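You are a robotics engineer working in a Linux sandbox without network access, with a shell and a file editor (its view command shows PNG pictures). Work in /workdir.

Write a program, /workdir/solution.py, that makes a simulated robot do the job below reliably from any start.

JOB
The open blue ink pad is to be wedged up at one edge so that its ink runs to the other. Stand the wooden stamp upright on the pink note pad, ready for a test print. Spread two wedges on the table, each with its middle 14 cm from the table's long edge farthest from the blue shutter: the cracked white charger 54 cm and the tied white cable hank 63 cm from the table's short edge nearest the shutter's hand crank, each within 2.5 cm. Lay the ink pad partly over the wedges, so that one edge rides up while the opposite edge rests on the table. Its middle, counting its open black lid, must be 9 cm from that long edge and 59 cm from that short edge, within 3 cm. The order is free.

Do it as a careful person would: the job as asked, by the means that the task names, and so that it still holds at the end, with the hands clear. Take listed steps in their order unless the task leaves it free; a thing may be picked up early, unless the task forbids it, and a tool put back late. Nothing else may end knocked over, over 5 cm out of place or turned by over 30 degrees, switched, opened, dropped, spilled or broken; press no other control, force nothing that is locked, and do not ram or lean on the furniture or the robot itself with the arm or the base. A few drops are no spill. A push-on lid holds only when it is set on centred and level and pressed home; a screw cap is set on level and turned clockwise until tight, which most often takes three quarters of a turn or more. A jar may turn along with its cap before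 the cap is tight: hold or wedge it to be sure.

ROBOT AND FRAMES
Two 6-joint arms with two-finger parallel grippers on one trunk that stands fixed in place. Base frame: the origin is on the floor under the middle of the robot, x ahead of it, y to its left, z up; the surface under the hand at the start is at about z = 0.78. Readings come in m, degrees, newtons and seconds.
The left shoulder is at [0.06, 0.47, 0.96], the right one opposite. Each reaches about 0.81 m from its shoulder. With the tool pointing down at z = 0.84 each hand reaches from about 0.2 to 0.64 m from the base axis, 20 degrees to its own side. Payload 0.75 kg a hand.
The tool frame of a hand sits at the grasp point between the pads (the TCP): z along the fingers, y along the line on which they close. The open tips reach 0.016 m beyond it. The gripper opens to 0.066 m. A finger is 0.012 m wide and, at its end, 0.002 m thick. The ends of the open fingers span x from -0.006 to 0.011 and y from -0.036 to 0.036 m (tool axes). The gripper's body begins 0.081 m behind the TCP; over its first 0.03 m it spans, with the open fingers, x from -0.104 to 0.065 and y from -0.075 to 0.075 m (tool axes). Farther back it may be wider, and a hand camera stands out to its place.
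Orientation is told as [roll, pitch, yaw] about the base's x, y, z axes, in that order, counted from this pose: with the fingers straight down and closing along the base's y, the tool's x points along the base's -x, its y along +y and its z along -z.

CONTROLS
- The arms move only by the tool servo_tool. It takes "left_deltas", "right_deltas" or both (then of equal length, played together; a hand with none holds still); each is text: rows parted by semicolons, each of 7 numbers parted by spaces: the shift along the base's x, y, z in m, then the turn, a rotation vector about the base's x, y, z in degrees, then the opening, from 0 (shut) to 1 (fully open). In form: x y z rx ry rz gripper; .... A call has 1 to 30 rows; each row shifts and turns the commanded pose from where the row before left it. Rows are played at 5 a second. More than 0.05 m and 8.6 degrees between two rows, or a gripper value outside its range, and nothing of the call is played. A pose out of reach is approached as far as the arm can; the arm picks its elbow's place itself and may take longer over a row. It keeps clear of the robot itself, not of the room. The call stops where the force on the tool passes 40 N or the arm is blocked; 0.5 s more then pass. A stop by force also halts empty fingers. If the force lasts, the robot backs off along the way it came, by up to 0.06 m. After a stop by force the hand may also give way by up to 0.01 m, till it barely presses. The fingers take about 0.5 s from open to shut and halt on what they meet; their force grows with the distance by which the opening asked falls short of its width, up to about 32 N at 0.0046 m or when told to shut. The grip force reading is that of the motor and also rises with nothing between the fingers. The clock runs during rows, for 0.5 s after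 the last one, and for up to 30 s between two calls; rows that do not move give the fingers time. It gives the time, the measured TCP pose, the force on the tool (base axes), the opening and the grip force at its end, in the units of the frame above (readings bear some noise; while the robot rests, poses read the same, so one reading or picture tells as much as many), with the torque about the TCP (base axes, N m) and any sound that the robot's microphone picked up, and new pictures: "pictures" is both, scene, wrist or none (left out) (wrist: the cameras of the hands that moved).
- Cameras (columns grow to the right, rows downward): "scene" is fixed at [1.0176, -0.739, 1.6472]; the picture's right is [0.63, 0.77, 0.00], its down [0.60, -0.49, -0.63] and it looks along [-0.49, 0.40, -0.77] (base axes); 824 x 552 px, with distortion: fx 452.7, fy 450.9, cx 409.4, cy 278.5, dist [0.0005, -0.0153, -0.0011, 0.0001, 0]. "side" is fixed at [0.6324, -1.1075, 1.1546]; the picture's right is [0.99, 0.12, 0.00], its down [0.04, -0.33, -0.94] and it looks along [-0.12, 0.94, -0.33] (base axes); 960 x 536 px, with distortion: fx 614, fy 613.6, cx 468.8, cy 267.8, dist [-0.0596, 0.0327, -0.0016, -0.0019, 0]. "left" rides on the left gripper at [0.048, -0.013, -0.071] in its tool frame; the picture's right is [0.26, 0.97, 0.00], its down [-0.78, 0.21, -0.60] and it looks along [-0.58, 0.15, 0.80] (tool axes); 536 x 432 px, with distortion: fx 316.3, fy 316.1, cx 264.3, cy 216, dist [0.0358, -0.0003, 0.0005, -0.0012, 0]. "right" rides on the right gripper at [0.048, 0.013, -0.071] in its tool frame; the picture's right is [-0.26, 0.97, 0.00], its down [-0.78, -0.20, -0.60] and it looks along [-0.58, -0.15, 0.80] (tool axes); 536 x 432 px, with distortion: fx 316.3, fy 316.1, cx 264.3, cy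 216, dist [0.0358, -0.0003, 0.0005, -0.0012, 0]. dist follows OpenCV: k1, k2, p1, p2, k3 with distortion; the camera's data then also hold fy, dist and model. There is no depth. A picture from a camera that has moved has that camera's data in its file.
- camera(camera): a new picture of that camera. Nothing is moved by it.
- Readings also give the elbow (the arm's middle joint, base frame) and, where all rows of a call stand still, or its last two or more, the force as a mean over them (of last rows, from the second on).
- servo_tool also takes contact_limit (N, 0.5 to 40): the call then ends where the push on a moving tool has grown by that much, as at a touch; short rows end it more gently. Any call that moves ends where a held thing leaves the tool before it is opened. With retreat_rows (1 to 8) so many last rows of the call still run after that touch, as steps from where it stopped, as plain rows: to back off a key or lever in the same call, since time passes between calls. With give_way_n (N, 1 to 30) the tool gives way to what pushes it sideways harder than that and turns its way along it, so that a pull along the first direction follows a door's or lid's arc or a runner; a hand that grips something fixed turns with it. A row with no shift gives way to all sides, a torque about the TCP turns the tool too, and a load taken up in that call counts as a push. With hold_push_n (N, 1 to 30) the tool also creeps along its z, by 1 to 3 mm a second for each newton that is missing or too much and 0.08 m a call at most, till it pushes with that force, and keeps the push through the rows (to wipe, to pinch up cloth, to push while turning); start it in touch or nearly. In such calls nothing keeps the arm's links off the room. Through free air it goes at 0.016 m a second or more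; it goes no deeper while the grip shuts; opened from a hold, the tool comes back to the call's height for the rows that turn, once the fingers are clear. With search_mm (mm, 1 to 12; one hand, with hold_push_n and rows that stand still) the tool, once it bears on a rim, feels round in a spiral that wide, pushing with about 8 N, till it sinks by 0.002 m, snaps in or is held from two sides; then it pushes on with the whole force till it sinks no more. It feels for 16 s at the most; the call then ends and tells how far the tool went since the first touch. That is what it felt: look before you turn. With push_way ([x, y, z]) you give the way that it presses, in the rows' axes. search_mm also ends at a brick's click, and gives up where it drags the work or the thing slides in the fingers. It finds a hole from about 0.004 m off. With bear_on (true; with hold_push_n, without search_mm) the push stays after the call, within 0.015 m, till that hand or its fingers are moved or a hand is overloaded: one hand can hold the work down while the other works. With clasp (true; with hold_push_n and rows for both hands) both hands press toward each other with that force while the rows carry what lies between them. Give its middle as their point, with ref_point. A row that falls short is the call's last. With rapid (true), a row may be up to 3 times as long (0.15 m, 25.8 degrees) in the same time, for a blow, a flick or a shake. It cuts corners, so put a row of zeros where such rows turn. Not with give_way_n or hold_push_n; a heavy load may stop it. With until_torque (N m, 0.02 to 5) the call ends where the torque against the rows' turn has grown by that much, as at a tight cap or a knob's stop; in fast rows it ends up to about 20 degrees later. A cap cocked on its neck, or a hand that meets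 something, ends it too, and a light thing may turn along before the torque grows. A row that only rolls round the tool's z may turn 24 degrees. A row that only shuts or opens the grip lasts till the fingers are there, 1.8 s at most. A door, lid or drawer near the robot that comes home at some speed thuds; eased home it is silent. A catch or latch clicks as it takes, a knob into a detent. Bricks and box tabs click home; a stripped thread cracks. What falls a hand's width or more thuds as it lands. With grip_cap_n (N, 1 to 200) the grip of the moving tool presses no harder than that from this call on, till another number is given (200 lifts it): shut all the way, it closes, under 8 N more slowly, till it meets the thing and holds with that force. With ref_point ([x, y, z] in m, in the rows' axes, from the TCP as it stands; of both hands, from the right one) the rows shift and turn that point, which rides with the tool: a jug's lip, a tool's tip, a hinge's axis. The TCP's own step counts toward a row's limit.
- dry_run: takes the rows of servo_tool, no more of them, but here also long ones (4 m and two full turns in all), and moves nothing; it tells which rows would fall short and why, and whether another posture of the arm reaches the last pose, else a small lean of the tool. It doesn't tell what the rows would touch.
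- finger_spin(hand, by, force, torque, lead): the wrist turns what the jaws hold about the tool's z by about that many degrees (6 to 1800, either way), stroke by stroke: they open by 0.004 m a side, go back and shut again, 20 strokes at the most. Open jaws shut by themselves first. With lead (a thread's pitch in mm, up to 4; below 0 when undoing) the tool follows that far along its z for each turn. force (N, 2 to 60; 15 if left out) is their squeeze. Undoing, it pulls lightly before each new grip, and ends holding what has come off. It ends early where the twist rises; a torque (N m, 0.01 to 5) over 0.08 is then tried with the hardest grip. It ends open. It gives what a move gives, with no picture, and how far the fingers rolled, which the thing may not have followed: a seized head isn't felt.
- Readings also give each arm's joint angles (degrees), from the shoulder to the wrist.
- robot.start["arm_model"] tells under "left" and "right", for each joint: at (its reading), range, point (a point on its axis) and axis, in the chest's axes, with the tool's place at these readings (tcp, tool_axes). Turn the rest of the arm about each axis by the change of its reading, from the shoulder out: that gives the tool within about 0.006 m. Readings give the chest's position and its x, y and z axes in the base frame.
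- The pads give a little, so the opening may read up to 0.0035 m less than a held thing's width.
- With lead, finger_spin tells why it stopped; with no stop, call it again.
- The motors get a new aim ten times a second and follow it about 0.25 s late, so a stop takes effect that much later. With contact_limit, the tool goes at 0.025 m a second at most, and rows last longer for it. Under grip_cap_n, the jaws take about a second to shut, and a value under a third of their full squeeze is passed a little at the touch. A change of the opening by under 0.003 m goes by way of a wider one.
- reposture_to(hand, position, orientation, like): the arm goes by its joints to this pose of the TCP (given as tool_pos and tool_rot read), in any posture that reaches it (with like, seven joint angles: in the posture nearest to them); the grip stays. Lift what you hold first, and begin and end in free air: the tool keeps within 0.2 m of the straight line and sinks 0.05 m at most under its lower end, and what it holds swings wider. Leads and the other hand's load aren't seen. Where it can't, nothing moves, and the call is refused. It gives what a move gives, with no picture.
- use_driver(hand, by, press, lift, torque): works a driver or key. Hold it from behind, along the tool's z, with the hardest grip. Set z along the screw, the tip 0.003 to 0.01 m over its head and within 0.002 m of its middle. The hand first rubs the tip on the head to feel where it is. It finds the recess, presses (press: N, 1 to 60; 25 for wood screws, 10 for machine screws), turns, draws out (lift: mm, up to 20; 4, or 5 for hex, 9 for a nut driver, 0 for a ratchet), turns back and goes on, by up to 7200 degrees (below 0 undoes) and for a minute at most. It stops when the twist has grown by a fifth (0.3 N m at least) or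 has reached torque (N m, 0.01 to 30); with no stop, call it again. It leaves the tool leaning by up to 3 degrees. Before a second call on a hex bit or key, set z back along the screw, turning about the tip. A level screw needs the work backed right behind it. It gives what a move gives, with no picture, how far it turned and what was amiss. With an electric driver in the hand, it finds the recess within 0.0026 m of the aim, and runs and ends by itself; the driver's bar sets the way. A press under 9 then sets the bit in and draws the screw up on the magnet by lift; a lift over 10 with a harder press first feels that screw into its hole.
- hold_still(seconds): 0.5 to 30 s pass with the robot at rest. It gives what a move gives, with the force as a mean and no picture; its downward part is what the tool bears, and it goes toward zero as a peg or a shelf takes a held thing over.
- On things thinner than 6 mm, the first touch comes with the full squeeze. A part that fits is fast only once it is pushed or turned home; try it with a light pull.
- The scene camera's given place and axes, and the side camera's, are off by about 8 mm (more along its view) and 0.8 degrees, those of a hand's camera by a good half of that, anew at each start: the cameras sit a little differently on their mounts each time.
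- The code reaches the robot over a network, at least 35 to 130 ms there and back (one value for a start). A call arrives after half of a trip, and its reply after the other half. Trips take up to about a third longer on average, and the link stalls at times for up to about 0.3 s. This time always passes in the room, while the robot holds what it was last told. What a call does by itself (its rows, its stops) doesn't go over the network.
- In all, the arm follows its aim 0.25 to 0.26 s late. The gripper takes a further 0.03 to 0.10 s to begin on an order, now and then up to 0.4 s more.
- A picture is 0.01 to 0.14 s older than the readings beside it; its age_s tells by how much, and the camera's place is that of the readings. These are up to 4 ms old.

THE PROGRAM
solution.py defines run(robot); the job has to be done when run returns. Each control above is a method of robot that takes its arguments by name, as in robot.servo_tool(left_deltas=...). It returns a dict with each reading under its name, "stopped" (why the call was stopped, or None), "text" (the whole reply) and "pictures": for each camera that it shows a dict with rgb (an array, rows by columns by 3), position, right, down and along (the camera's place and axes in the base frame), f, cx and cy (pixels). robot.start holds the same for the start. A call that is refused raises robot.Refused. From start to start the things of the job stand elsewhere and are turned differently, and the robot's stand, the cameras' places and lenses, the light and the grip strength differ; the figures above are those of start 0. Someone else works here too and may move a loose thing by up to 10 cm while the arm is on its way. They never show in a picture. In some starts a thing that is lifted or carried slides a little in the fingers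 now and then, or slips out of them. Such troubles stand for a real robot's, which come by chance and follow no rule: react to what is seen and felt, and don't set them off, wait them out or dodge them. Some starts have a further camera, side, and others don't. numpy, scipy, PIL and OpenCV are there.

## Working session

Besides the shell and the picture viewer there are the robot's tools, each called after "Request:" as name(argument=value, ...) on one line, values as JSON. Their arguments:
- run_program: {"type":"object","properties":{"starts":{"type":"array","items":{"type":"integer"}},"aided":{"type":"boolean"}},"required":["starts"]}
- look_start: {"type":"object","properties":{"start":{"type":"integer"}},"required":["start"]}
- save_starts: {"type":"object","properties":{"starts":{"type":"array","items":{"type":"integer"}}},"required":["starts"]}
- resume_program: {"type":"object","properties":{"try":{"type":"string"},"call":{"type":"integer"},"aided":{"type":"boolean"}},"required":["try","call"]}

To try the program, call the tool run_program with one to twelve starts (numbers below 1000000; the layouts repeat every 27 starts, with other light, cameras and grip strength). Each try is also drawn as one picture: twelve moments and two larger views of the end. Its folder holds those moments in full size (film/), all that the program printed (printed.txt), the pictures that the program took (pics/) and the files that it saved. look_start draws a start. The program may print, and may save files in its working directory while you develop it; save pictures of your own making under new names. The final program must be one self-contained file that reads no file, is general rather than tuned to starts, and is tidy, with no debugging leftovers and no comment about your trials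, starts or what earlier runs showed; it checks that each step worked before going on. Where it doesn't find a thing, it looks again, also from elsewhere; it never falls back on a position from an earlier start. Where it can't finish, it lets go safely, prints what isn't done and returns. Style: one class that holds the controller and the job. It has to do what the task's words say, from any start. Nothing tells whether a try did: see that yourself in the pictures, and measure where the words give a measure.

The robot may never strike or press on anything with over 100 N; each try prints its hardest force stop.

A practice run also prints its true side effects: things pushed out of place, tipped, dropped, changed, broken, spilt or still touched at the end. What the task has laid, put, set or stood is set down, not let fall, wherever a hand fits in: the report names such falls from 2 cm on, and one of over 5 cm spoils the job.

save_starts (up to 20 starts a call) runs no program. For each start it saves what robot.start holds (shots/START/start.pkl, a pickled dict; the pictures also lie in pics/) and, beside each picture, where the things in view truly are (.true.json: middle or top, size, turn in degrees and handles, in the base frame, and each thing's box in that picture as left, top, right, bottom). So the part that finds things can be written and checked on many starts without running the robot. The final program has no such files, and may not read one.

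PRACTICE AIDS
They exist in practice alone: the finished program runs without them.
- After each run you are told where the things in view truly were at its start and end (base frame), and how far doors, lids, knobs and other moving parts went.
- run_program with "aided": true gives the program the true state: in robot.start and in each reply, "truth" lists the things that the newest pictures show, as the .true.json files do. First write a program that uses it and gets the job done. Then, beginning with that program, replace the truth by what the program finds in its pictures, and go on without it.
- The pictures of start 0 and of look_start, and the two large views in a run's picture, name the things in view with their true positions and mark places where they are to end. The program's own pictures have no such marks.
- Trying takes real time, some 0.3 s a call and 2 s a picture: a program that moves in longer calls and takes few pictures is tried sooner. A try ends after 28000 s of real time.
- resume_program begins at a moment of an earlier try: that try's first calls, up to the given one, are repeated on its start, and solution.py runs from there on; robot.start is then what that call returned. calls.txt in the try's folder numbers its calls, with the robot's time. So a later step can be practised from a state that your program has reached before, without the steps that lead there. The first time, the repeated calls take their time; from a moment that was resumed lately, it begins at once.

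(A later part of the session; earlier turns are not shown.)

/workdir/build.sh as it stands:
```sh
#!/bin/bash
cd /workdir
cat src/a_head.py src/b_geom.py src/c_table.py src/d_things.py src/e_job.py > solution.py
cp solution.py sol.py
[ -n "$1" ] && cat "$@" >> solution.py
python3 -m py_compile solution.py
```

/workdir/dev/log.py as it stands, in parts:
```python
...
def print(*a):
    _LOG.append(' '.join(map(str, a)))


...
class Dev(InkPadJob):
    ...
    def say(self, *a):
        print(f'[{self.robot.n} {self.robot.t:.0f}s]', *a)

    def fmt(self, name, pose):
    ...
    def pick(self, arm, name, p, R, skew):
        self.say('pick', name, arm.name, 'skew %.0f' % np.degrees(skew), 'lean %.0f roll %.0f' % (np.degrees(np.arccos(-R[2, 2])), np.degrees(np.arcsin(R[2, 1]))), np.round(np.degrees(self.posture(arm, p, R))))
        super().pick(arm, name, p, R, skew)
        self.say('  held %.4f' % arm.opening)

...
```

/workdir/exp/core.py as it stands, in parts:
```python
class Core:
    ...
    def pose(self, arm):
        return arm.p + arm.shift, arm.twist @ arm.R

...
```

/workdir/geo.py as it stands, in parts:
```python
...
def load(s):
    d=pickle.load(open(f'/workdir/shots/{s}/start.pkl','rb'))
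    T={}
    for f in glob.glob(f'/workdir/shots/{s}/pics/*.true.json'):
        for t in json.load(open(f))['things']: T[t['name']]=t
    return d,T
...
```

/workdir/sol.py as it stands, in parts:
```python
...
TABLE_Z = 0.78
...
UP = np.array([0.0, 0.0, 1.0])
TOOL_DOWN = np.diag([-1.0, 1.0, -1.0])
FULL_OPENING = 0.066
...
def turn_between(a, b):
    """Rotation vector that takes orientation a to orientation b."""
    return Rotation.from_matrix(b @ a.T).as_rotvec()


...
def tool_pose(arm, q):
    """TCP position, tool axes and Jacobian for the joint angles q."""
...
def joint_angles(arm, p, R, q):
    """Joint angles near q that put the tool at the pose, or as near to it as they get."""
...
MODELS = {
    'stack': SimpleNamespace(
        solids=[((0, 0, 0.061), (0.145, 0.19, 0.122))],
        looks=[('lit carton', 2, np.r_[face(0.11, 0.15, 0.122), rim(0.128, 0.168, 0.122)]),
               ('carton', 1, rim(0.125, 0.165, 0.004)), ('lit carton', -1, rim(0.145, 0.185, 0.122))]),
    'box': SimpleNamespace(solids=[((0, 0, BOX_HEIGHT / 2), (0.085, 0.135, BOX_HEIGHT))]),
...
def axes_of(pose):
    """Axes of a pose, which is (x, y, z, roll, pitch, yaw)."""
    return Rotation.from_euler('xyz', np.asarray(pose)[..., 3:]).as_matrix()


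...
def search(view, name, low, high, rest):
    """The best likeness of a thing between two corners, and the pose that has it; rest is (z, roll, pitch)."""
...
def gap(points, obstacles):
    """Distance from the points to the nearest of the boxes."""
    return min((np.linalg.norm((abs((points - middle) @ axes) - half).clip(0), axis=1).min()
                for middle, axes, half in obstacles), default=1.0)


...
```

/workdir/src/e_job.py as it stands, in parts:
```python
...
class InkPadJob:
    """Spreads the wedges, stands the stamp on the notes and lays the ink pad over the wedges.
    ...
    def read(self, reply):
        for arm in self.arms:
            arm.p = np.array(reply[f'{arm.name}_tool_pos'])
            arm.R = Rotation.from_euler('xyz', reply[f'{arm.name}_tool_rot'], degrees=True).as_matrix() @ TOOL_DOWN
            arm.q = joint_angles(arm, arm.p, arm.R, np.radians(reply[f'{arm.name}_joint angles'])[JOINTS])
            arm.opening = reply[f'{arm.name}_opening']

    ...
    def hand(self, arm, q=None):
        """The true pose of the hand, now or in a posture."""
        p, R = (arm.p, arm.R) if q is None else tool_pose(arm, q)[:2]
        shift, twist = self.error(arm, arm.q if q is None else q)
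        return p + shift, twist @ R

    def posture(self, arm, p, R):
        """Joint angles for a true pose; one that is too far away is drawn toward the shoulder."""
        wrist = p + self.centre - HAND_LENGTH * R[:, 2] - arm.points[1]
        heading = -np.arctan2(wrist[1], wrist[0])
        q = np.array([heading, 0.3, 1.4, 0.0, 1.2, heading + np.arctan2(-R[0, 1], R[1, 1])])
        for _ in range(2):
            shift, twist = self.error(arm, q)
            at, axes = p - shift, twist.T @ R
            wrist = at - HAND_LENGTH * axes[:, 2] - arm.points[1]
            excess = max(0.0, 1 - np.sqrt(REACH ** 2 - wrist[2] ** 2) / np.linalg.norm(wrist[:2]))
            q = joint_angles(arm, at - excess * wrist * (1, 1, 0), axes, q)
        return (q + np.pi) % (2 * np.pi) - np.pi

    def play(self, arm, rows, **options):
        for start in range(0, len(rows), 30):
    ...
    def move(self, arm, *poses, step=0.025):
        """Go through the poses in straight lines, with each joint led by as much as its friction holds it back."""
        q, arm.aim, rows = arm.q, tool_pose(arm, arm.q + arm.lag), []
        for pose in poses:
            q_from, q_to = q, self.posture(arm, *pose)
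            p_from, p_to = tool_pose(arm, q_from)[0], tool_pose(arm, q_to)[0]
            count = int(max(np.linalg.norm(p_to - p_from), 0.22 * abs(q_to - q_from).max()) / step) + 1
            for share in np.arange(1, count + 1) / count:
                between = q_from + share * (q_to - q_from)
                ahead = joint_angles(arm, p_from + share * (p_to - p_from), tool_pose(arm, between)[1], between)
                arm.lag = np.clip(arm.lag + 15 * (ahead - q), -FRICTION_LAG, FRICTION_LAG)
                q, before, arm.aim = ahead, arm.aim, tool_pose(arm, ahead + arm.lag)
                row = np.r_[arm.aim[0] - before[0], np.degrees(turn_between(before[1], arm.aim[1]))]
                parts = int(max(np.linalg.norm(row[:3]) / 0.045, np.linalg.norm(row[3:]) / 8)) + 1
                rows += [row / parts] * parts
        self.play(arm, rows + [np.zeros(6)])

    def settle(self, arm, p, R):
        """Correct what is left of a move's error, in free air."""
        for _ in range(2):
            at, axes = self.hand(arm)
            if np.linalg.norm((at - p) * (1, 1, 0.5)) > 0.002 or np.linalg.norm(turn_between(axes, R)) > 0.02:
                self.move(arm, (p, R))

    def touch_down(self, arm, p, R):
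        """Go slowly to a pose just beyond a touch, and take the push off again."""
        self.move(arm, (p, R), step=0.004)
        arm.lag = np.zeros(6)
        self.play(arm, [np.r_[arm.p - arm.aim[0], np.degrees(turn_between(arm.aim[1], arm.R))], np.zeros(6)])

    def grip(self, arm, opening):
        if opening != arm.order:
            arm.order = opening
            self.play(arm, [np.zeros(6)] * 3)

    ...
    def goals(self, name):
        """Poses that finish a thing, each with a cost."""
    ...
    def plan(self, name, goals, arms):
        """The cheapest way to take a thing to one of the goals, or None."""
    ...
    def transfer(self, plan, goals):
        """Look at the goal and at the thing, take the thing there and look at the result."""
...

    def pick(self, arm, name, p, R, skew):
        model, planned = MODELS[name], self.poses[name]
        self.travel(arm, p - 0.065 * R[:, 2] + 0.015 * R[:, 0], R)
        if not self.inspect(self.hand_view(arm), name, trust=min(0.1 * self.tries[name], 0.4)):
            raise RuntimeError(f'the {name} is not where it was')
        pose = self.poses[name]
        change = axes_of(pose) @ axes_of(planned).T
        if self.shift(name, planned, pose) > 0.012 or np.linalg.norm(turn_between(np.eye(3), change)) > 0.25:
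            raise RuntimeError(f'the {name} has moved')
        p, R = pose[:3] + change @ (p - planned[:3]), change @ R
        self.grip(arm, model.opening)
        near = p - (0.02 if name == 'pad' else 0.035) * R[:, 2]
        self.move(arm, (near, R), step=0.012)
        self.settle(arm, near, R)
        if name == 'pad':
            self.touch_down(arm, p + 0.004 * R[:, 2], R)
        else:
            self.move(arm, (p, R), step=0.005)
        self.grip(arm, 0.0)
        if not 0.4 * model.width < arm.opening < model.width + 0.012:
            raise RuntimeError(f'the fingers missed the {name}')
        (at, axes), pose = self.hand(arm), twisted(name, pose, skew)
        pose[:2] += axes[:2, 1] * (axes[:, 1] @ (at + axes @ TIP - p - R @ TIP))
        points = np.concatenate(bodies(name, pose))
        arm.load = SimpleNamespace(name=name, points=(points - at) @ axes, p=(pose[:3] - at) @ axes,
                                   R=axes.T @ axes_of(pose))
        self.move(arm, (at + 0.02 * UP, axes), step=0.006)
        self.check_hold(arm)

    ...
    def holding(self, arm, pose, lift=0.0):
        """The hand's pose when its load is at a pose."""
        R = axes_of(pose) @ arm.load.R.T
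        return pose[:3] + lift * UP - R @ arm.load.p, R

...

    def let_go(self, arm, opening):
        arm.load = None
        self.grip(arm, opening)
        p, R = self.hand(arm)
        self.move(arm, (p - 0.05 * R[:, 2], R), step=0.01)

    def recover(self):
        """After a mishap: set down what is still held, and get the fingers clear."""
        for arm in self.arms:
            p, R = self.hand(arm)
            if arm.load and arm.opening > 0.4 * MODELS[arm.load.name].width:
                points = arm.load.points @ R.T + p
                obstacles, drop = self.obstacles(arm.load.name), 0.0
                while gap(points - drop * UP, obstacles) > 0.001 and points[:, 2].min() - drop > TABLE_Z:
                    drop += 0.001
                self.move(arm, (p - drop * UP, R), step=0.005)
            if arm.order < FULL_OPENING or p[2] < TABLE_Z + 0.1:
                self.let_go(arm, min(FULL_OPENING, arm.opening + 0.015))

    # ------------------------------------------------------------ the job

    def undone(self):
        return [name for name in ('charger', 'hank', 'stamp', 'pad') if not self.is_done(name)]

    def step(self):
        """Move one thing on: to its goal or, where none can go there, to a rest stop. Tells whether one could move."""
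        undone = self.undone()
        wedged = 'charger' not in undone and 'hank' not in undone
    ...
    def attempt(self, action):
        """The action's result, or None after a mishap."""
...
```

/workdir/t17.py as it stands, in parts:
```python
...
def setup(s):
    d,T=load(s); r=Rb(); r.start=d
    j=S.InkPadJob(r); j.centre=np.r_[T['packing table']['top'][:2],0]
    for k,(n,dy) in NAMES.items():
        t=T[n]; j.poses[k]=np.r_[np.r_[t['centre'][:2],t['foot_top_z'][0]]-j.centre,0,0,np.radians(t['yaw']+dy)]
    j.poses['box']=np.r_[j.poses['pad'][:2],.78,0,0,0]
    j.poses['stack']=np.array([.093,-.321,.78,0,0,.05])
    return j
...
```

```bash
cd /workdir && python3 - <<'EOF'
p='src/e_job.py'; s=open(p).read()
s=s.replace('''        """Joint angles for a true pose; one that is too far away is drawn toward the shoulder."""''',
'''        """Joint angles for a true pose, with the wrist bent down; a pose out of reach is drawn toward the shoulder."""''')
s=s.replace('''            q = joint_angles(arm, at - excess * wrist * (1, 1, 0), axes, q)
''','''            q = joint_angles(arm, at - excess * wrist * (1, 1, 0), axes, q)
            if np.sin(q[4]) < 0:
                q[3:] = q[3] + np.pi, -q[4], q[5] + np.pi
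''')
s=s.replace('''        self.play(arm, rows + [np.zeros(6)])

''','''        self.play(arm, rows + [np.zeros(6)])
        if arm.q[4] < 0 or np.linalg.norm(arm.p - arm.aim[0]) > 0.06:
            raise RuntimeError(f'the {arm.name} arm has not followed')

''')
old=s[s.index("    def touch_down(self"):s.index("    def grip(self")]
s=s.replace(old,'''    def descend(self, arm, p, R, within):
        """Go slowly down to a pose, and follow up where friction keeps the hand above it."""
        for _ in range(3):
            self.move(arm, (p, R), step=0.004)
            if self.hand(arm)[0][2] - p[2] < within:
                break

    def touch_down(self, arm, p, R):
        """Descend to a pose just beyond a touch, and take the push off again."""
        self.descend(arm, p, R, 0.008)
        arm.lag = np.zeros(6)
        self.play(arm, [np.r_[arm.p - arm.aim[0], np.degrees(turn_between(arm.aim[1], arm.R))], np.zeros(6)])

    def unwind(self, arm):
        """Lift a hand whose wrist has flipped over, and turn the wrist back."""
        self.play(arm, [np.r_[0.02 * UP, 0, 0, 0]] * int(max(1, (TABLE_Z + 0.3 - arm.p[2]) / 0.02)))
        q = self.posture(arm, self.hand(arm)[0], TOOL_DOWN)
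        p, R, _ = tool_pose(arm, q)
        angles = Rotation.from_matrix(R @ TOOL_DOWN).as_euler('xyz', degrees=True)
        self.read(self.robot.reposture_to(hand=arm.name, position=p.tolist(), orientation=angles.tolist(),
                                          like=np.insert(np.degrees(q), 2, 0).tolist()))
        arm.lag = np.zeros(6)

''')
s=s.replace("            self.move(arm, (p, R), step=0.005)\n        self.grip(arm, 0.0)","            self.descend(arm, p, R, 0.004)\n        self.grip(arm, 0.0)")
s=s.replace("or q[4] < 0.15 \\","or q[4] < 0.3 \\")
old=s[s.index("    def let_go(self"):s.index("    # ------------------------------------------------------------ the job")]
s=s.replace(old,'''    def let_go(self, arm, opening):
        arm.load = None
        self.grip(arm, opening)
        p, R = self.hand(arm)
        self.move(arm, (p - 0.05 * R[:, 2], R), step=0.01)

    def recover(self):
        """After a mishap: set down what is still held, and get the fingers clear."""
        for arm in self.arms:
            if arm.q[4] < 0:
                self.unwind(arm)
            p, R = self.hand(arm)
            if arm.load and arm.opening > 0.4 * MODELS[arm.load.name].width:
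                points = arm.load.points @ R.T + p
                obstacles, drop = self.obstacles(arm.load.name), 0.0
                while gap(points - drop * UP, obstacles) > 0.001 and points[:, 2].min() - drop > TABLE_Z:
                    drop += 0.001
                self.move(arm, (p - drop * UP, R), step=0.005)
            if arm.order < FULL_OPENING or p[2] < TABLE_Z + 0.1:
                self.let_go(arm, min(FULL_OPENING, arm.opening + 0.015))

''')
open(p,'w').write(s)
p='dev/log.py'; s=open(p).read()
s=s.replace('''    def pick(self, arm''','''    def descend(self, arm, p, R, within):
        n, before = self.robot.n, self.hand(arm)[0] - p
        super().descend(arm, p, R, within)
        at, axes = self.hand(arm)
        self.say('  descend', arm.load.name if arm.load else 'empty', 'x%d' % (self.robot.n - n), 'from', np.round(1000 * before), 'err', np.round(1000 * (at - p)), np.round(np.degrees(turn_between(R, axes)), 1), 'F', self.robot.last.get(arm.name + '_ft_force'))

    def pick(self, arm''').replace("np.arccos(-R[2, 2])","np.arccos(min(1, -R[2, 2]))")
open(p,'w').write(s)
EOF
./build.sh; (python3 t17.py 0 14 > /tmp/a.txt &  python3 t17.py 14 27 > /tmp/b.txt; wait; cat /tmp/a.txt /tmp/b.txt | sed 's/ roll[-0-9]* sk[-0-9]* J3 [0-9/]* J6 [-0-9/]* yaw[-0-9]*//g; s/| sta r c0.. lean0 //; s/| pad l c0.. lean0//'); python3 - <<'EOF'
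import sol as S, numpy as np
from t17 import setup
j=setup(1); a=j.arms[1]
q=np.radians([55,59,50,-166,-26,147]); p,R,_=S.tool_pose(a,q); q2=q.copy(); q2[3:]=q[3]+np.pi,-q[4],q[5]+np.pi
p2,R2,_=S.tool_pose(a,q2); print(p-p2,S.turn_between(R,R2), np.degrees(a.limits).T)
EOF
```

```text
0 cha l c0.9 lean13 | han r c0.6 lean10  [] 4.0
1 cha r c1.5 lean33 | han l c2.4 lean39 | sta r c0.1 lean13  [] 2.5
2 cha r c1.5 lean33 | han r c1.4 lean33 | sta r c0.1 lean13  [] 2.6
3 cha l c3.1 lean33 | han l c0.3 lean0  [] 3.2
4 cha r c2.1 lean40 | han l c0.3 lean0  [] 2.6
5 cha r c3.2 lean46 | han r c0.8 lean26  [] 2.7
6 cha r c1.5 lean27 | han r c0.5 lean10  [] 3.8
7 cha r c1.7 lean27 | han l c1.3 lean26  [] 2.5
8 cha r c1.9 lean21 | han l c1.0 lean20  [] 3.0
9 cha r c3.0 lean46 | han l c4.0 lean39  [] 4.0
10 han r c0.2 lean7 | cha r c5.2 lean39  [] 3.1
11 cha r c1.7 lean33 | han r c0.5 lean10  [] 3.8
12 cha r c1.7 lean33 | han r c0.4 lean13  [] 3.6
13 cha r c0.9 lean20 | sta r c0.0 lean7 | han r c3.6 lean39  [] 2.4
14 cha r c1.2 lean27 | han r c0.3 lean7  [] 3.8
15 cha r c2.8 lean40 | han r c2.7 lean26  [] 3.2
16 cha r c1.7 lean33 | han r c2.3 lean39 | sta r c0.1 lean7  [] 3.7
17 cha r c2.0 lean33 | han l c0.6 lean13 | sta r c0.3 lean20  [] 3.3
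18 cha r c2.7 lean33 | han l c1.8 lean26  [] 2.5
19 cha r c2.1 lean40 | han l c0.8 lean20  [] 2.8
20 cha r c1.9 lean33 | han r c0.5 lean10  [] 3.6
21 cha r c3.1 lean40 | han r c0.8 lean20  [] 3.9
22 cha r c1.9 lean26 | han r c0.5 lean13  [] 4.2
23 cha l c1.5 lean21 | han l c3.6 lean39  [] 3.0
24 cha r c1.8 lean27 | han r c2.2 lean39  [] 2.7
25 cha r c2.5 lean40 | han r c1.0 lean20  [] 3.7
26 cha l c1.8 lean33 | han l c0.3 lean7 | sta r c0.2 lean13  [] 2.2
[ 4.43872609e-05 -6.41214371e-05 -4.24597654e-05] [-5.02872019e-05 -4.38102999e-05 -1.29189988e-04] [[-175. -104.    2. -175. -105. -175.]
 [ 175.   70.  178.  175.  126.  175.]]
```

```bash
cd /workdir && cat > dev/flip.py <<'EOF'


_run = run


def run(robot):
    if abs(robot.start['right_tool_pos'][0]) >= 0:
        job = InkPadJob(robot)
        arm = job.arms[1]
        p, R, _ = tool_pose(arm, np.radians([30, 0, 90, 165, -60, 160]))
        r = robot.reposture_to(hand='right', position=p.tolist(), orientation=Rotation.from_matrix(R @ TOOL_DOWN).as_euler('xyz', degrees=True).tolist(), like=[30, 0, 0, 90, 165, -60, 160])
        print('flipped', r['right_joint angles'])
        robot.start.update({k: v for k, v in r.items() if k.startswith('right_')})
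    _run(robot)
EOF
./build.sh dev/log.py dev/flip.py
```

```text
(no output)
```

Request:
run_program(starts=[15,25,5], aided=true)

```text
start 15: the program ran to its end; ended at 259 s after 101 calls; force stops 0; side effects: none; picture: runs/018_start15/film.png
truly, at the start (base frame, m): rubber stamp middle [0.513, -0.161, 0.819], turned -67.0 degrees; sticky notes middle [0.354, -0.339, 0.785], turned 18.0 degrees; cracked wall charger middle [0.6, -0.272, 0.793], turned -33.0 degrees; packing table top [0.68, 0.05, 0.78], turned -90.0 degrees; tied cable hank middle [0.541, -0.069, 0.788], turned -90.0 degrees; ink pad middle [0.423, 0.25, 0.849], turned 0.0 degrees; flap of the unsealed speaker box middle [0.423, 0.185, 0.812], turned to 0.0 degrees (shut 0.0, open 70.0); unsealed speaker box middle [0.423, 0.25, 0.811], turned 0.0 degrees; curled stray label middle [0.638, 0.078, 0.78], turned 115.0 degrees; curled stray label end middle [0.644, 0.081, 0.784], turned to -64.0 degrees (shut 0.0, open 90.0); label sheet middle [0.706, 0.125, 0.78], turned -83.0 degrees; seal label middle [0.707, -0.232, 0.899], turned 94.0 degrees; seal end of the sealed speaker box marked f middle [0.711, -0.232, 0.903], turned to 90.0 degrees (shut 0.0, open 90.0); flap of the sealed speaker box marked f middle [0.708, -0.231, 0.874], turned to -0.0 degrees (shut 0.0, open 70.0); second strip of backing paper middle [0.738, 0.129, 0.78], turned to -4.0 degrees (shut 0.0, open 100.0)
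truly, at the end (base frame, m): rubber stamp middle [0.354, -0.34, 0.829], turned -72.0 degrees; sticky notes middle [0.354, -0.339, 0.785], turned 18.0 degrees; cracked wall charger middle [0.454, 0.126, 0.793], turned -8.0 degrees; packing table top [0.68, 0.05, 0.78], turned -90.0 degrees; tied cable hank middle [0.432, 0.031, 0.788], turned -85.0 degrees; ink pad middle [0.389, 0.074, 0.802], turned 4.0 degrees; unsealed speaker box middle [0.423, 0.25, 0.811], turned 0.0 degrees; pocket speaker middle [0.423, 0.256, 0.805], turned 0.0 degrees; flap of the unsealed speaker box middle [0.423, 0.185, 0.812], turned to 0.0 degrees (shut 0.0, open 70.0)
truly, parts that move: flap of the unsealed speaker box turns from 0 (shut) to 70 (open) degrees: 0 at the start, 0 to 0 on the way, 0 at the end; curled stray label end turns from 0 (shut) to 90 (open) degrees: -64 at the start, -64 to -64 on the way, -64 at the end; seal end of the sealed speaker box marked f turns from 0 (shut) to 90 (open) degrees: 90 at the start, 90 to 90 on the way, 90 at the end; flap of the sealed speaker box marked f turns from 0 (shut) to 70 (open) degrees: -0 at the start, -0 to -0 on the way, -0 at the end; second strip of backing paper turns from 0 (shut) to 100 (open) degrees: -4 at the start, -4 to -4 on the way, -4 at the end; seal end of the loosely sealed speaker box turns from 0 (shut) to 90 (open) degrees: 22 at the start, 22 to 22 on the way, 22 at the end; flap of the loosely sealed speaker box turns from 0 (shut) to 70 (open) degrees: -0 at the start, -0 to -0 on the way, -0 at the end; flap of the sealed speaker box marked d turns from 0 (shut) to 70 (open) degrees: 0 at the start, 0 to 0 on the way, 0 at the end
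flipped [30.2, 2.0, 0.0, 90.6, 164.9, -60.1, 159.9]
The job is done.
cpu 74 s, robot 256 s, calls 99
SCORE charger 14,6 z13 t0 y-98 | hank -8,1 z8 t0 y5 | stamp 0,-1 z49 t0 y-72 | pad -1,4 z22 t15 y4

start 25: the program ran to its end; ended at 325 s after 128 calls; force stops 0; side effects: none; picture: runs/018_start25/film.png
truly, at the start (base frame, m): rubber stamp middle [0.51, -0.259, 0.819], turned -67.0 degrees; sticky notes middle [0.376, -0.382, 0.785], turned -146.0 degrees; cracked wall charger middle [0.507, -0.105, 0.793], turned 68.0 degrees; packing table top [0.68, 0.05, 0.78], turned -90.0 degrees; tied cable hank middle [0.353, -0.065, 0.788], turned -90.0 degrees; ink pad middle [0.386, 0.25, 0.849], turned 0.0 degrees; seal label middle [0.707, -0.232, 0.899], turned 94.0 degrees; seal end of the sealed speaker box marked f middle [0.711, -0.232, 0.903], turned to 90.0 degrees (shut 0.0, open 90.0); seal end of the loosely sealed speaker box middle [0.707, -0.321, 0.907], turned to 22.0 degrees (shut 0.0, open 90.0); seal label middle [0.705, -0.321, 0.899], turned 95.0 degrees; flap of the unsealed speaker box middle [0.386, 0.185, 0.812], turned to 0.0 degrees (shut 0.0, open 70.0); flap of the sealed speaker box marked f middle [0.708, -0.231, 0.874], turned to -0.0 degrees (shut 0.0, open 70.0); flap of the loosely sealed speaker box middle [0.707, -0.322, 0.874], turned to -0.0 degrees (shut 0.0, open 70.0); seal label middle [0.707, -0.229, 0.837], turned 97.0 degrees; seal label middle [0.707, -0.318, 0.837], turned 96.0 degrees; flap of the sealed speaker box marked d middle [0.709, -0.23, 0.812], turned to 0.0 degrees (shut 0.0, open 70.0)
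truly, at the end (base frame, m): rubber stamp middle [0.374, -0.38, 0.829], turned -56.0 degrees; sticky notes middle [0.376, -0.382, 0.785], turned -146.0 degrees; cracked wall charger middle [0.451, 0.125, 0.793], turned 176.0 degrees; packing table top [0.68, 0.05, 0.78], turned -90.0 degrees; tied cable hank middle [0.429, 0.03, 0.788], turned 108.0 degrees; ink pad middle [0.385, 0.073, 0.803], turned 2.0 degrees; unsealed speaker box middle [0.386, 0.25, 0.811], turned 0.0 degrees; flap of the unsealed speaker box middle [0.386, 0.185, 0.812], turned to 0.0 degrees (shut 0.0, open 70.0)
truly, parts that move: seal end of the sealed speaker box marked f turns from 0 (shut) to 90 (open) degrees: 90 at the start, 90 to 90 on the way, 90 at the end; seal end of the loosely sealed speaker box turns from 0 (shut) to 90 (open) degrees: 22 at the start, 22 to 22 on the way, 22 at the end; flap of the unsealed speaker box turns from 0 (shut) to 70 (open) degrees: 0 at the start, 0 to 0 on the way, 0 at the end; flap of the sealed speaker box marked f turns from 0 (shut) to 70 (open) degrees: -0 at the start, -0 to -0 on the way, -0 at the end; flap of the loosely sealed speaker box turns from 0 (shut) to 70 (open) degrees: -0 at the start, -0 to -0 on the way, -0 at the end; flap of the sealed speaker box marked d turns from 0 (shut) to 70 (open) degrees: 0 at the start, 0 to 0 on the way, 0 at the end; curled stray label end turns from 0 (shut) to 90 (open) degrees: -64 at the start, -64 to -64 on the way, -64 at the end; second strip of backing paper turns from 0 (shut) to 100 (open) degrees: -4 at the start, -4 to -4 on the way, -4 at the end
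flipped [30.1, 2.0, 0.0, 90.9, 165.1, -59.8, 159.4]
Looking again, because the fingers missed the hank.
The job is done.
cpu 84 s, robot 322 s, calls 126
SCORE charger 11,5 z13 t0 y86 | hank -11,0 z8 t3 y198 | stamp -2,2 z49 t0 y-56 | pad -5,3 z23 t16 y2

start 5: the program ran to its end; ended at 351 s after 141 calls; force stops 0; side effects: none; picture: runs/018_start5/film.png
truly, at the start (base frame, m): rubber stamp middle [0.504, -0.237, 0.819], turned -100.0 degrees; sticky notes middle [0.454, -0.097, 0.785], turned -173.0 degrees; cracked wall charger middle [0.571, -0.027, 0.793], turned -60.0 degrees; packing table top [0.68, 0.05, 0.78], turned -90.0 degrees; tied cable hank middle [0.568, -0.09, 0.788], turned -90.0 degrees; ink pad middle [0.5, 0.34, 0.849], turned 0.0 degrees; flap of the unsealed speaker box middle [0.5, 0.275, 0.812], turned to 0.0 degrees (shut 0.0, open 70.0); unsealed speaker box middle [0.5, 0.34, 0.811], turned 0.0 degrees; seal label middle [0.707, -0.232, 0.899], turned 94.0 degrees; seal end of the sealed speaker box marked f middle [0.711, -0.232, 0.903], turned to 90.0 degrees (shut 0.0, open 90.0); flap of the sealed speaker box marked f middle [0.708, -0.231, 0.874], turned to -0.0 degrees (shut 0.0, open 70.0); seal label middle [0.707, -0.229, 0.837], turned 97.0 degrees; seal end of the loosely sealed speaker box middle [0.707, -0.321, 0.907], turned to 22.0 degrees (shut 0.0, open 90.0); seal label middle [0.705, -0.321, 0.899], turned 95.0 degrees; flap of the sealed speaker box marked d middle [0.709, -0.23, 0.812], turned to 0.0 degrees (shut 0.0, open 70.0); flap of the loosely sealed speaker box middle [0.707, -0.322, 0.874], turned to -0.0 degrees (shut 0.0, open 70.0)
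truly, at the end (base frame, m): rubber stamp middle [0.453, -0.1, 0.829], turned -77.0 degrees; sticky notes middle [0.454, -0.097, 0.785], turned -173.0 degrees; cracked wall charger middle [0.449, 0.127, 0.793], turned -16.0 degrees; packing table top [0.68, 0.05, 0.78], turned -90.0 degrees; tied cable hank middle [0.43, 0.032, 0.788], turned -83.0 degrees; ink pad middle [0.381, 0.067, 0.802], turned 9.0 degrees; unsealed speaker box middle [0.5, 0.34, 0.811], turned 0.0 degrees; flap of the unsealed speaker box middle [0.5, 0.274, 0.812], turned to 0.0 degrees (shut 0.0, open 70.0)
truly, parts that move: flap of the unsealed speaker box turns from 0 (shut) to 70 (open) degrees: 0 at the start, 0 to 0 on the way, 0 at the end; seal end of the sealed speaker box marked f turns from 0 (shut) to 90 (open) degrees: 90 at the start, 90 to 90 on the way, 90 at the end; flap of the sealed speaker box marked f turns from 0 (shut) to 70 (open) degrees: -0 at the start, -0 to -0 on the way, -0 at the end; seal end of the loosely sealed speaker box turns from 0 (shut) to 90 (open) degrees: 22 at the start, 22 to 22 on the way, 22 at the end; flap of the sealed speaker box marked d turns from 0 (shut) to 70 (open) degrees: 0 at the start, 0 to 0 on the way, 0 at the end; flap of the loosely sealed speaker box turns from 0 (shut) to 70 (open) degrees: -0 at the start, -0 to -0 on the way, -0 at the end; second strip of backing paper turns from 0 (shut) to 100 (open) degrees: -4 at the start, -4 to -4 on the way, -4 at the end; end of the label in the tenth column of the first  turns from 0 (shut) to 90 (open) degrees: -0 at the start, -0 to -0 on the way, -0 at the end
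flipped [30.1, 2.0, 0.0, 90.5, 165.0, -59.8, 159.5]
Looking again, because it found no way there; nothing moved.
Looking again, because the hank has moved.
The job is done.
cpu 91 s, robot 347 s, calls 138
SCORE charger 9,7 z13 t0 y-106 | hank -10,2 z8 t0 y7 | stamp -1,-3 z49 t0 y-77 | pad -9,-3 z22 t15 y9
```

```bash
cd /workdir && grep -h "descend" runs/018_*/log.txt | cut -c1-150; echo; grep -B5 -A3 "missed" runs/018_start25/log.txt | cut -c1-190; echo; grep "hank" runs/018_start25/log.txt | grep -v survey| cut -c1-130
```

```text
[14 49s]   descend empty x1 from [-16. -21.  22.] err [-1. -1. -0.] [-0.1  0.2  0.1] F [-12.3, -4.1, 6.0]
[20 65s]   descend charger x1 from [-2. -0. 14.] err [2. 0. 3.] [ 0.4 -0.1 -0.2] F [-11.5, -13.6, 6.3]
[36 112s]   descend empty x1 from [-19.   5.  30.] err [-0. -2. -1.] [ 0.1  0.2 -0.3] F [-15.0, -17.1, 4.7]
[43 123s]   descend hank x1 from [-0. -1. 16.] err [ 2. -1.  3.] [ 0.2 -0.2 -0. ] F [-4.9, -7.5, 7.8]
[60 165s]   descend empty x1 from [-2. -1. 35.] err [0. 0. 1.] [-0.2  0.  -0. ] F [3.0, 1.6, 5.6]
[66 177s]   descend stamp x1 from [-1. -1. 14.] err [ 1. -0.  2.] [ 0.2  0.  -0.2] F [1.8, 0.2, 11.4]
[83 226s]   descend empty x1 from [-0. -1. 26.] err [1. 2. 3.] [ 0.3 -0.1 -0.1] F [1.6, -1.0, 11.1]
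[91 239s]   descend pad x1 from [-0.  0. 14.] err [ 0. -0.  8.] [-0.6 -0.4  0.1] F [1.6, -2.5, 5.7]
[15 48s]   descend empty x1 from [-18.  10.  27.] err [-2. -2. -2.] [-0.4  0.2 -0.1] F [-13.0, -16.3, 4.8]
[24 66s]   descend charger x2 from [ 0.  1. 19.] err [-1. -0.  3.] [ 0.2  0.2 -0.2] F [-19.8, -22.2, 6.1]
[42 118s]   descend empty x2 from [12. -1. 32.] err [-0. -2.  1.] [0.  0.1 0.3] F [-13.9, -13.9, 2.6]
[61 170s]   descend empty x2 from [12. -2. 30.] err [-1. -2.  1.] [0.  0.1 0.3] F [-10.7, -8.0, 3.3]
[69 188s]   descend hank x1 from [ 0.  1. 15.] err [-0. -0.  4.] [ 0.6 -0.2  0.1] F [5.8, 11.3, 2.5]
[86 234s]   descend empty x1 from [-2. -1. 34.] err [-0.  1.  1.] [-0.2  0.1  0.2] F [0.7, 1.6, 5.0]
[92 245s]   descend stamp x1 from [-1.  0. 16.] err [0. 2. 3.] [ 0.4 -0.  -0.3] F [0.8, 0.8, 14.4]
[109 291s]   descend empty x1 from [-2.  0. 24.] err [-1. -0.  4.] [-0.3 -0.4 -0.1] F [-6.6, 3.8, 8.4]
[118 306s]   descend pad x2 from [-1.  1. 13.] err [ 1. -1.  4.] [-0.6 -0.2 -0.1] F [-0.5, -0.4, 5.1]
[16 49s]   descend empty x1 from [-19.  -8.  28.] err [-3. -2. -2.] [-0.1  0.4  0.1] F [-16.1, -16.7, 4.3]
[24 63s]   descend charger x1 from [ 0. -1. 15.] err [1. 0. 3.] [ 0.3 -0.4 -0. ] F [-10.6, -16.0, 7.8]
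[49 140s]   descend empty x1 from [-20.  -7.  28.] err [ 0. -0. -2.] [ 0.2 -0.   0.2] F [-22.2, -18.7, 3.0]
[56 152s]   descend hank x1 from [ 0. -1. 18.] err [-0.  3.  2.] [ 0.5 -0.4  0.5] F [-2.5, -3.7, 6.1]
[73 198s]   descend empty x1 from [-1.  1. 36.] err [ 1. -2.  1.] [ 0.  -0.3 -0. ] F [2.6, 0.6, 5.6]
[79 209s]   descend stamp x1 from [-1.  1. 16.] err [ 1. -2.  3.] [ 0.  -0.3 -0.3] F [-13.9, -13.2, 3.5]
[96 259s]   descend empty x1 from [ 1.  0. 27.] err [0. 1. 4.] [ 0.2 -0.4  0.2] F [7.4, -1.0, 16.0]
[105 275s]   descend pad x1 from [ 1. -1. 17.] err [-0.  0.  8.] [-0.7 -0.2  0.2] F [-1.1, -0.6, 5.2]
[122 316s]   descend empty x1 from [-6. -0. 24.] err [-2. -2.  3.] [-0.  -0.3 -0.2] F [-8.3, 7.4, 8.6]
[130 330s]   descend pad x1 from [-1.  1. 15.] err [ 1. -1.  8.] [-0.6 -0.5  0. ] F [1.7, -3.3, 4.6]

[31 82s] survey pad -297 199 69 r0 p0 y1 | err -3 -1 -0 y1 tilt0; stamp -171 -310 39 r0 p0 y-69 | err -1 -1 -0 y-2 tilt0; hank -328 -117 8 r0 p0 y-180 | err -1 -2 -0 y-180 tilt0 undone ['han
[35 99s]   spot hand hank 0.80/0.80 -327 -116 8 r0 p0 y-179 | err 0 -1 -0 y-179 tilt0 loc 0.93
[35 99s] pick hank right skew 0 lean 20 roll 0 [  48.   50.   63.   14.   81. -136.]
[37 108s]   spot hand hank 0.65/0.66 -328 -115 8 r0 p0 y-179 | err -1 -0 -0 y-179 tilt0 loc 0.94
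[42 118s]   descend empty x2 from [12. -1. 32.] err [-0. -2.  1.] [0.  0.1 0.3] F [-13.9, -13.9, 2.6]
Looking again, because the fingers missed the hank.
[43 119s]   let go from 0.0000 F [-10.6, -12.2, 2.3]
[47 131s]     move right [-458. -371. 1020.] err [ 4.  4. 17.] [-2.7  0.9  0.2] q [ 44. -23. 117.  -2.  89.  20.] want [ 43. -25. 122.  -0.  83.  19.] F [8.4, 8.5, 4.3] o 0.0150
[49 133s]   spot scene hank 0.73/0.73 -306 -177 8 r0 p0 y-11 | err -1 -0 -0 y-2 tilt0 

[35 99s]   spot hand hank 0.80/0.80 -327 -116 8 r0 p0 y-179 | err 0 -1 -0 y-179 tilt0 loc 0.93
[35 99s] pick hank right skew 0 lean 20 roll 0 [  48.   50.   63.   14.   81. -136.]
[37 108s]   spot hand hank 0.65/0.66 -328 -115 8 r0 p0 y-179 | err -1 -0 -0 y-179 tilt0 loc 0.94
Looking again, because the fingers missed the hank.
[49 133s]   spot scene hank 0.73/0.73 -306 -177 8 r0 p0 y-11 | err -1 -0 -0 y-2 tilt0 
[51 142s]   spot hand hank 0.72/0.75 -304 -178 8 r0 p0 y171 | err 1 -1 -0 y-180 tilt0 loc 0.92
[55 153s]   spot hand hank 0.79/0.79 -305 -177 8 r0 p0 y171 | err -0 -0 -0 y-180 tilt0 loc 0.92
[55 153s] pick hank right skew 0 lean 20 roll 0 [  41.   43.   77.   15.   74. -135.]
[57 162s]   spot hand hank 0.65/0.67 -305 -177 8 r0 p0 y172 | err -0 -0 -0 y-179 tilt0 loc 0.84
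[66 182s] put hank -250 -21 8 r0 p0 y17 
[69 188s]   descend hank x1 from [ 0.  1. 15.] err [-0. -0.  4.] [ 0.6 -0.2  0.1] F [5.8, 11.3, 2.5]
[75 198s]   spot hand hank 0.74/0.74 -252 -21 8 r0 p0 y17 | err -1 -0 -0 y179 tilt0 loc 0.95
[102 270s]   spot hand hank 0.66/0.66 -251 -22 8 r0 p0 y18 | err -0 -1 -0 y-180 tilt0 loc 0.89
SCORE charger 11,5 z13 t0 y86 | hank -11,0 z8 t3 y198 | stamp -2,2 z49 t0 y-56 | pad -5,3 z23 t16 y2
```

```bash
cd /workdir && cat > land.py <<'EOF'
import glob,re,sys,numpy as np
rows=[]
for run in sum([sorted(glob.glob(f'runs/{a}_*')) for a in sys.argv[1:]],[]):
    goal=None; dz=''
    for l in open(run+'/log.txt'):
        m=re.search(r'put pad (\S+) (\S+) (\S+) r\S+ p\S+ y(\S+)',l)
        if m: goal=np.array(m.groups(),float)
        m=re.search(r'descend pad (x\d).*err (\[.*?\])',l)
        if m: dz=m.group(1)+m.group(2)
        m=re.search(r'spot hand pad \S+ (\S+) (\S+) (\S+) r\S+ p\S+ y(\S+) \| err (\S+) (\S+) (\S+) y(\S+) tilt(\S+)',l)
        if m and goal is not None:
            v=np.array(m.groups(),float); d=v[:4]-v[4:8]-goal; goal=None; rows.append(d)
            print(run[5:],d,int(v[8]),dz,end=' ; ')
print(); print(np.mean(rows,0).round(1),np.std(rows,0).round(1))
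EOF
python3 land.py 016 017 018 | tail -1; python3 land.py 018
```

```text
[-3.4 -2.7 -0.5  0.2] [3.  2.1 0.6 2.3]
018_start15 [-4.  0. -1.  1.] 15 x1[ 0. -0.  8.] ; 018_start25 [-4. -1.  0. -3.] 16 x2[ 1. -1.  4.] ; 018_start5 [-9. -4. -1.  3.] 14 x1[-0.  0.  8.] ; 018_start5 [-6. -7. -1.  2.] 15 x1[ 1. -1.  8.] ; 
[-5.8 -3.  -0.8  0.8] [2.  2.7 0.4 2.3]
```

```bash
cd /workdir && sed -i 's/self.descend(arm, p, R, 0.008)/self.descend(arm, p, R, 0.0065)/' src/e_job.py && cat > dev/phases.py <<'EOF'


class Dev(Dev):
    def where(self, arm, label, pose):
        self.play(arm, [np.zeros(6)], pictures='wrist')
        t = self.robot.truth['ink pad']
        c = np.array(t['centre']) - np.r_[self.robot.truth['packing table']['top'][:2], 0]
        d = 1000 * (c - pose[:3] - axes_of(pose) @ (0, 0, 0.008))
        self.say('  PH %-8s %3.0f %3.0f %3.0f yaw %3.0f tilt %d foot %.0f top %.0f' % (label, *d, t['yaw'] - np.degrees(pose[5]), t['tilt'], *(1000 * (np.array(t['foot_top_z']) - TABLE_Z))))

    def held(self, arm):
        p, R = self.hand(arm)
        return np.r_[p + R @ arm.load.p, Rotation.from_matrix(R @ arm.load.R).as_euler('xyz')]

    def put(self, arm, name, goal):
        if name != 'pad':
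            return super().put(arm, name, goal)
        self.say('put', name, self.fmt(name, goal).split('|')[0])
        self.move(arm, self.holding(arm, goal, 0.012), step=0.008)
        self.settle(arm, *self.holding(arm, goal, 0.012))
        self.where(arm, 'in hand', self.held(arm))
        self.touch_down(arm, *self.holding(arm, goal, -0.003))
        self.where(arm, 'down', goal)
        self.poses[name] = goal.copy()
        arm.load = None
        self.grip(arm, 0.012)
        self.where(arm, 'open', goal)
        self.let_go(arm, 0.012)
        self.where(arm, 'away', goal)

    def run(self):
        super().run()
        for _ in range(2):
            self.attempt(lambda: self.transfer(self.plan('pad', self.goals('pad'), self.arms), self.goals))
EOF
./build.sh dev/log.py dev/phases.py
```

```text
(no output)
```

Request:
run_program(starts=[5,18], aided=true)

```text
start 5: the program ran to its end; ended at 373 s after 162 calls; force stops 0; side effects: none; picture: runs/019_start5/film.png
truly, at the start (base frame, m): rubber stamp middle [0.504, -0.237, 0.819], turned -100.0 degrees; sticky notes middle [0.454, -0.097, 0.785], turned -173.0 degrees; cracked wall charger middle [0.571, -0.027, 0.793], turned -60.0 degrees; packing table top [0.68, 0.05, 0.78], turned -90.0 degrees; tied cable hank middle [0.568, -0.09, 0.788], turned -90.0 degrees; ink pad middle [0.5, 0.34, 0.849], turned 0.0 degrees; flap of the unsealed speaker box middle [0.5, 0.275, 0.812], turned to 0.0 degrees (shut 0.0, open 70.0); unsealed speaker box middle [0.5, 0.34, 0.811], turned 0.0 degrees; seal label middle [0.707, -0.232, 0.899], turned 94.0 degrees; seal end of the sealed speaker box marked f middle [0.711, -0.232, 0.903], turned to 90.0 degrees (shut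 0.0, open 90.0); flap of the sealed speaker box marked f middle [0.708, -0.231, 0.874], turned to -0.0 degrees (shut 0.0, open 70.0); seal label middle [0.707, -0.229, 0.837], turned 97.0 degrees; seal end of the loosely sealed speaker box middle [0.707, -0.321, 0.907], turned to 22.0 degrees (shut 0.0, open 90.0); seal label middle [0.705, -0.321, 0.899], turned 95.0 degrees; flap of the sealed speaker box marked d middle [0.709, -0.23, 0.812], turned to 0.0 degrees (shut 0.0, open 70.0); flap of the loosely sealed speaker box middle [0.707, -0.322, 0.874], turned to -0.0 degrees (shut 0.0, open 70.0)
truly, at the end (base frame, m): rubber stamp middle [0.45, -0.097, 0.829], turned -82.0 degrees; sticky notes middle [0.454, -0.097, 0.785], turned -172.0 degrees; cracked wall charger middle [0.453, 0.122, 0.793], turned -2.0 degrees; packing table top [0.68, 0.05, 0.78], turned -90.0 degrees; tied cable hank middle [0.433, 0.033, 0.788], turned -83.0 degrees; ink pad middle [0.387, 0.071, 0.803], turned 0.0 degrees; flap of the unsealed speaker box middle [0.5, 0.275, 0.812], turned to 0.0 degrees (shut 0.0, open 70.0); curled stray label end middle [0.644, 0.081, 0.784], turned to -64.0 degrees (shut 0.0, open 90.0); unsealed speaker box middle [0.5, 0.34, 0.811], turned 0.0 degrees; label sheet middle [0.706, 0.125, 0.78], turned -83.0 degrees; second strip of backing paper middle [0.738, 0.129, 0.78], turned to -4.0 degrees (shut 0.0, open 100.0); end of the label in the second column of the first middle [0.744, 0.178, 0.781], turned to -0.0 degrees (shut 0.0, open 90.0)
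truly, parts that move: flap of the unsealed speaker box turns from 0 (shut) to 70 (open) degrees: 0 at the start, 0 to 0 on the way, 0 at the end; seal end of the sealed speaker box marked f turns from 0 (shut) to 90 (open) degrees: 90 at the start, 90 to 90 on the way, 90 at the end; flap of the sealed speaker box marked f turns from 0 (shut) to 70 (open) degrees: -0 at the start, -0 to -0 on the way, -0 at the end; seal end of the loosely sealed speaker box turns from 0 (shut) to 90 (open) degrees: 22 at the start, 22 to 22 on the way, 22 at the end; flap of the sealed speaker box marked d turns from 0 (shut) to 70 (open) degrees: 0 at the start, 0 to 0 on the way, 0 at the end; flap of the loosely sealed speaker box turns from 0 (shut) to 70 (open) degrees: -0 at the start, -0 to -0 on the way, -0 at the end; second strip of backing paper turns from 0 (shut) to 100 (open) degrees: -4 at the start, -4 to -4 on the way, -4 at the end; end of the label in the tenth column of the first  turns from 0 (shut) to 90 (open) degrees: -0 at the start, -0 to -0 on the way, -0 at the end
The job is done.
cpu 88 s, robot 370 s, calls 161
SCORE charger 13,2 z13 t0 y-92 | hank -7,3 z8 t0 y7 | stamp -4,0 z49 t0 y-82 | pad -3,1 z23 t13 y0

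start 18: the program ran to its end; ended at 322 s after 145 calls; force stops 0; side effects: none; picture: runs/019_start18/film.png
truly, at the start (base frame, m): rubber stamp middle [0.555, -0.351, 0.819], turned -124.0 degrees; sticky notes middle [0.402, -0.332, 0.785], turned -28.0 degrees; cracked wall charger middle [0.652, -0.152, 0.793], turned -142.0 degrees; packing table top [0.63, -0.05, 0.78], turned -90.0 degrees; tied cable hank middle [0.511, 0.081, 0.788], turned -90.0 degrees; ink pad middle [0.45, 0.258, 0.849], turned 0.0 degrees; flap of the unsealed speaker box middle [0.45, 0.193, 0.812], turned to 0.0 degrees (shut 0.0, open 70.0); unsealed speaker box middle [0.45, 0.258, 0.811], turned 0.0 degrees; curled stray label middle [0.588, -0.022, 0.78], turned 115.0 degrees; curled stray label end middle [0.594, -0.019, 0.784], turned to -64.0 degrees (shut 0.0, open 90.0); seal label middle [0.657, -0.332, 0.899], turned 94.0 degrees; seal end of the sealed speaker box marked f middle [0.661, -0.332, 0.903], turned to 90.0 degrees (shut 0.0, open 90.0); label sheet middle [0.656, 0.025, 0.78], turned -83.0 degrees; flap of the sealed speaker box marked f middle [0.658, -0.331, 0.874], turned to -0.0 degrees (shut 0.0, open 70.0); seal end of the loosely sealed speaker box middle [0.657, -0.421, 0.907], turned to 22.0 degrees (shut 0.0, open 90.0); seal label middle [0.655, -0.421, 0.899], turned 95.0 degrees
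truly, at the end (base frame, m): rubber stamp middle [0.404, -0.334, 0.829], turned -118.0 degrees; sticky notes middle [0.402, -0.332, 0.785], turned -28.0 degrees; cracked wall charger middle [0.402, 0.027, 0.793], turned -80.0 degrees; packing table top [0.63, -0.05, 0.78], turned -90.0 degrees; tied cable hank middle [0.391, -0.062, 0.788], turned -86.0 degrees; ink pad middle [0.336, -0.034, 0.799], turned 8.0 degrees; flap of the unsealed speaker box middle [0.45, 0.193, 0.812], turned to 0.0 degrees (shut 0.0, open 70.0); label sheet middle [0.656, 0.025, 0.78], turned -83.0 degrees; pocket speaker middle [0.45, 0.264, 0.805], turned 0.0 degrees; unsealed speaker box middle [0.45, 0.258, 0.811], turned 0.0 degrees; second strip of backing paper middle [0.688, 0.029, 0.78], turned to -4.0 degrees (shut 0.0, open 100.0); end of the label in the fifth column of the first  middle [0.699, 0.038, 0.781], turned to -0.0 degrees (shut 0.0, open 90.0); end of the label in the sixth column of the first  middle [0.7, 0.025, 0.781], turned to -0.0 degrees (shut 0.0, open 90.0); end of the label in the fourth column of the first middle [0.697, 0.051, 0.781], turned to -0.0 degrees (shut 0.0, open 90.0); end of the label in the third column of the first  middle [0.695, 0.065, 0.781], turned to -0.0 degrees (shut 0.0, open 90.0); end of the label in the eighth column of the first middle [0.704, -0.002, 0.781], turned to -0.0 degrees (shut 0.0, open 90.0)
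truly, parts that move: flap of the unsealed speaker box turns from 0 (shut) to 70 (open) degrees: 0 at the start, 0 to 0 on the way, 0 at the end; curled stray label end turns from 0 (shut) to 90 (open) degrees: -64 at the start, -64 to -64 on the way, -64 at the end; seal end of the sealed speaker box marked f turns from 0 (shut) to 90 (open) degrees: 90 at the start, 90 to 90 on the way, 90 at the end; flap of the sealed speaker box marked f turns from 0 (shut) to 70 (open) degrees: -0 at the start, -0 to -0 on the way, -0 at the end; seal end of the loosely sealed speaker box turns from 0 (shut) to 90 (open) degrees: 22 at the start, 22 to 22 on the way, 22 at the end; flap of the loosely sealed speaker box turns from 0 (shut) to 70 (open) degrees: -0 at the start, -0 to -0 on the way, -0 at the end; flap of the sealed speaker box marked d turns from 0 (shut) to 70 (open) degrees: 0 at the start, 0 to 0 on the way, 0 at the end; second strip of backing paper turns from 0 (shut) to 100 (open) degrees: -4 at the start, -4 to -4 on the way, -4 at the end
The job is done.
  [126] STOP stopped in row 7 (right hand): the held thing left the tool; the commanded pose is now the measured one
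Looking again, because the right arm stopped: stopped in row 7 (right hand): the held thing left the tool; the commanded pose is now the measured one.
  [144] STOP stopped in row 2 (right hand): the held thing left the tool; the commanded pose is now the measured one
Looking again, because the right arm stopped: stopped in row 2 (right hand): the held thing left the tool; the commanded pose is now the measured one.
cpu 77 s, robot 322 s, calls 144
SCORE charger 12,7 z13 t0 y-170 | hank 1,8 z8 t0 y4 | stamp 2,-2 z49 t0 y-118 | pad -4,-4 z19 t10 y8
```

```bash
cd /workdir && grep -h "PH \|descend pad" runs/019_*/log.txt | cut -c1-120
```

```text
[98 232s]   PH in hand    1  -1  -1 yaw   0 tilt 18 foot 7 top 57
[100 235s]   descend pad x2 from [-1.  1. 13.] err [ 0. -1.  3.] [-0.6 -0.5 -0.1] F [-6.7, 14.7, 1.3]
[102 237s]   PH down       1  -3  -0 yaw   0 tilt 16 foot 0 top 47
[104 239s]   PH open      -5  -3  -1 yaw  -1 tilt 13 foot 1 top 44
[106 242s]   PH away      -5  -3  -1 yaw   0 tilt 15 foot 0 top 44
[91 241s]   PH in hand    1  -1  -1 yaw   0 tilt 17 foot 10 top 60
[93 244s]   descend pad x2 from [-1.  0. 15.] err [-0.  1.  3.] [-0.1  0.1 -0.1] F [-13.6, 13.6, 4.4]
[95 246s]   PH down      -0  -0  -0 yaw   0 tilt 16 foot 0 top 47
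[97 248s]   PH open      -4  -0  -0 yaw   1 tilt 15 foot 0 top 45
[99 251s]   PH away      -4  -0  -0 yaw   1 tilt 15 foot 0 top 45
[122 304s]   PH in hand    1  -3  -1 yaw  -1 tilt 19 foot 8 top 60
[123 306s]   descend pad x1 from [ 0. -1. 15.] err [-1.  1.  6.] [-0.6 -0.4  0.2] F [4.1, -6.5, 4.5]
[125 308s]   PH down       0  -2   3 yaw   0 tilt 19 foot 0 top 51
[127 311s]   PH open      -4  -3  -1 yaw   2 tilt 14 foot 0 top 44
[129 314s]   PH away      -4  -3  -1 yaw   2 tilt 14 foot 0 top 44
[150 354s]   PH in hand    1  -3   0 yaw   0 tilt 18 foot 9 top 58
[152 358s]   descend pad x2 from [ 1. -0. 14.] err [-2.  1.  0.] [ 0.   0.2 -0.5] F [-13.7, 15.4, 2.8]
[154 360s]   PH down      -2  -2  -1 yaw   0 tilt 16 foot 0 top 45
[156 362s]   PH open      -1  -3  -0 yaw   0 tilt 13 foot 0 top 46
[158 365s]   PH away      -1  -3  -0 yaw   0 tilt 13 foot 0 top 46
```

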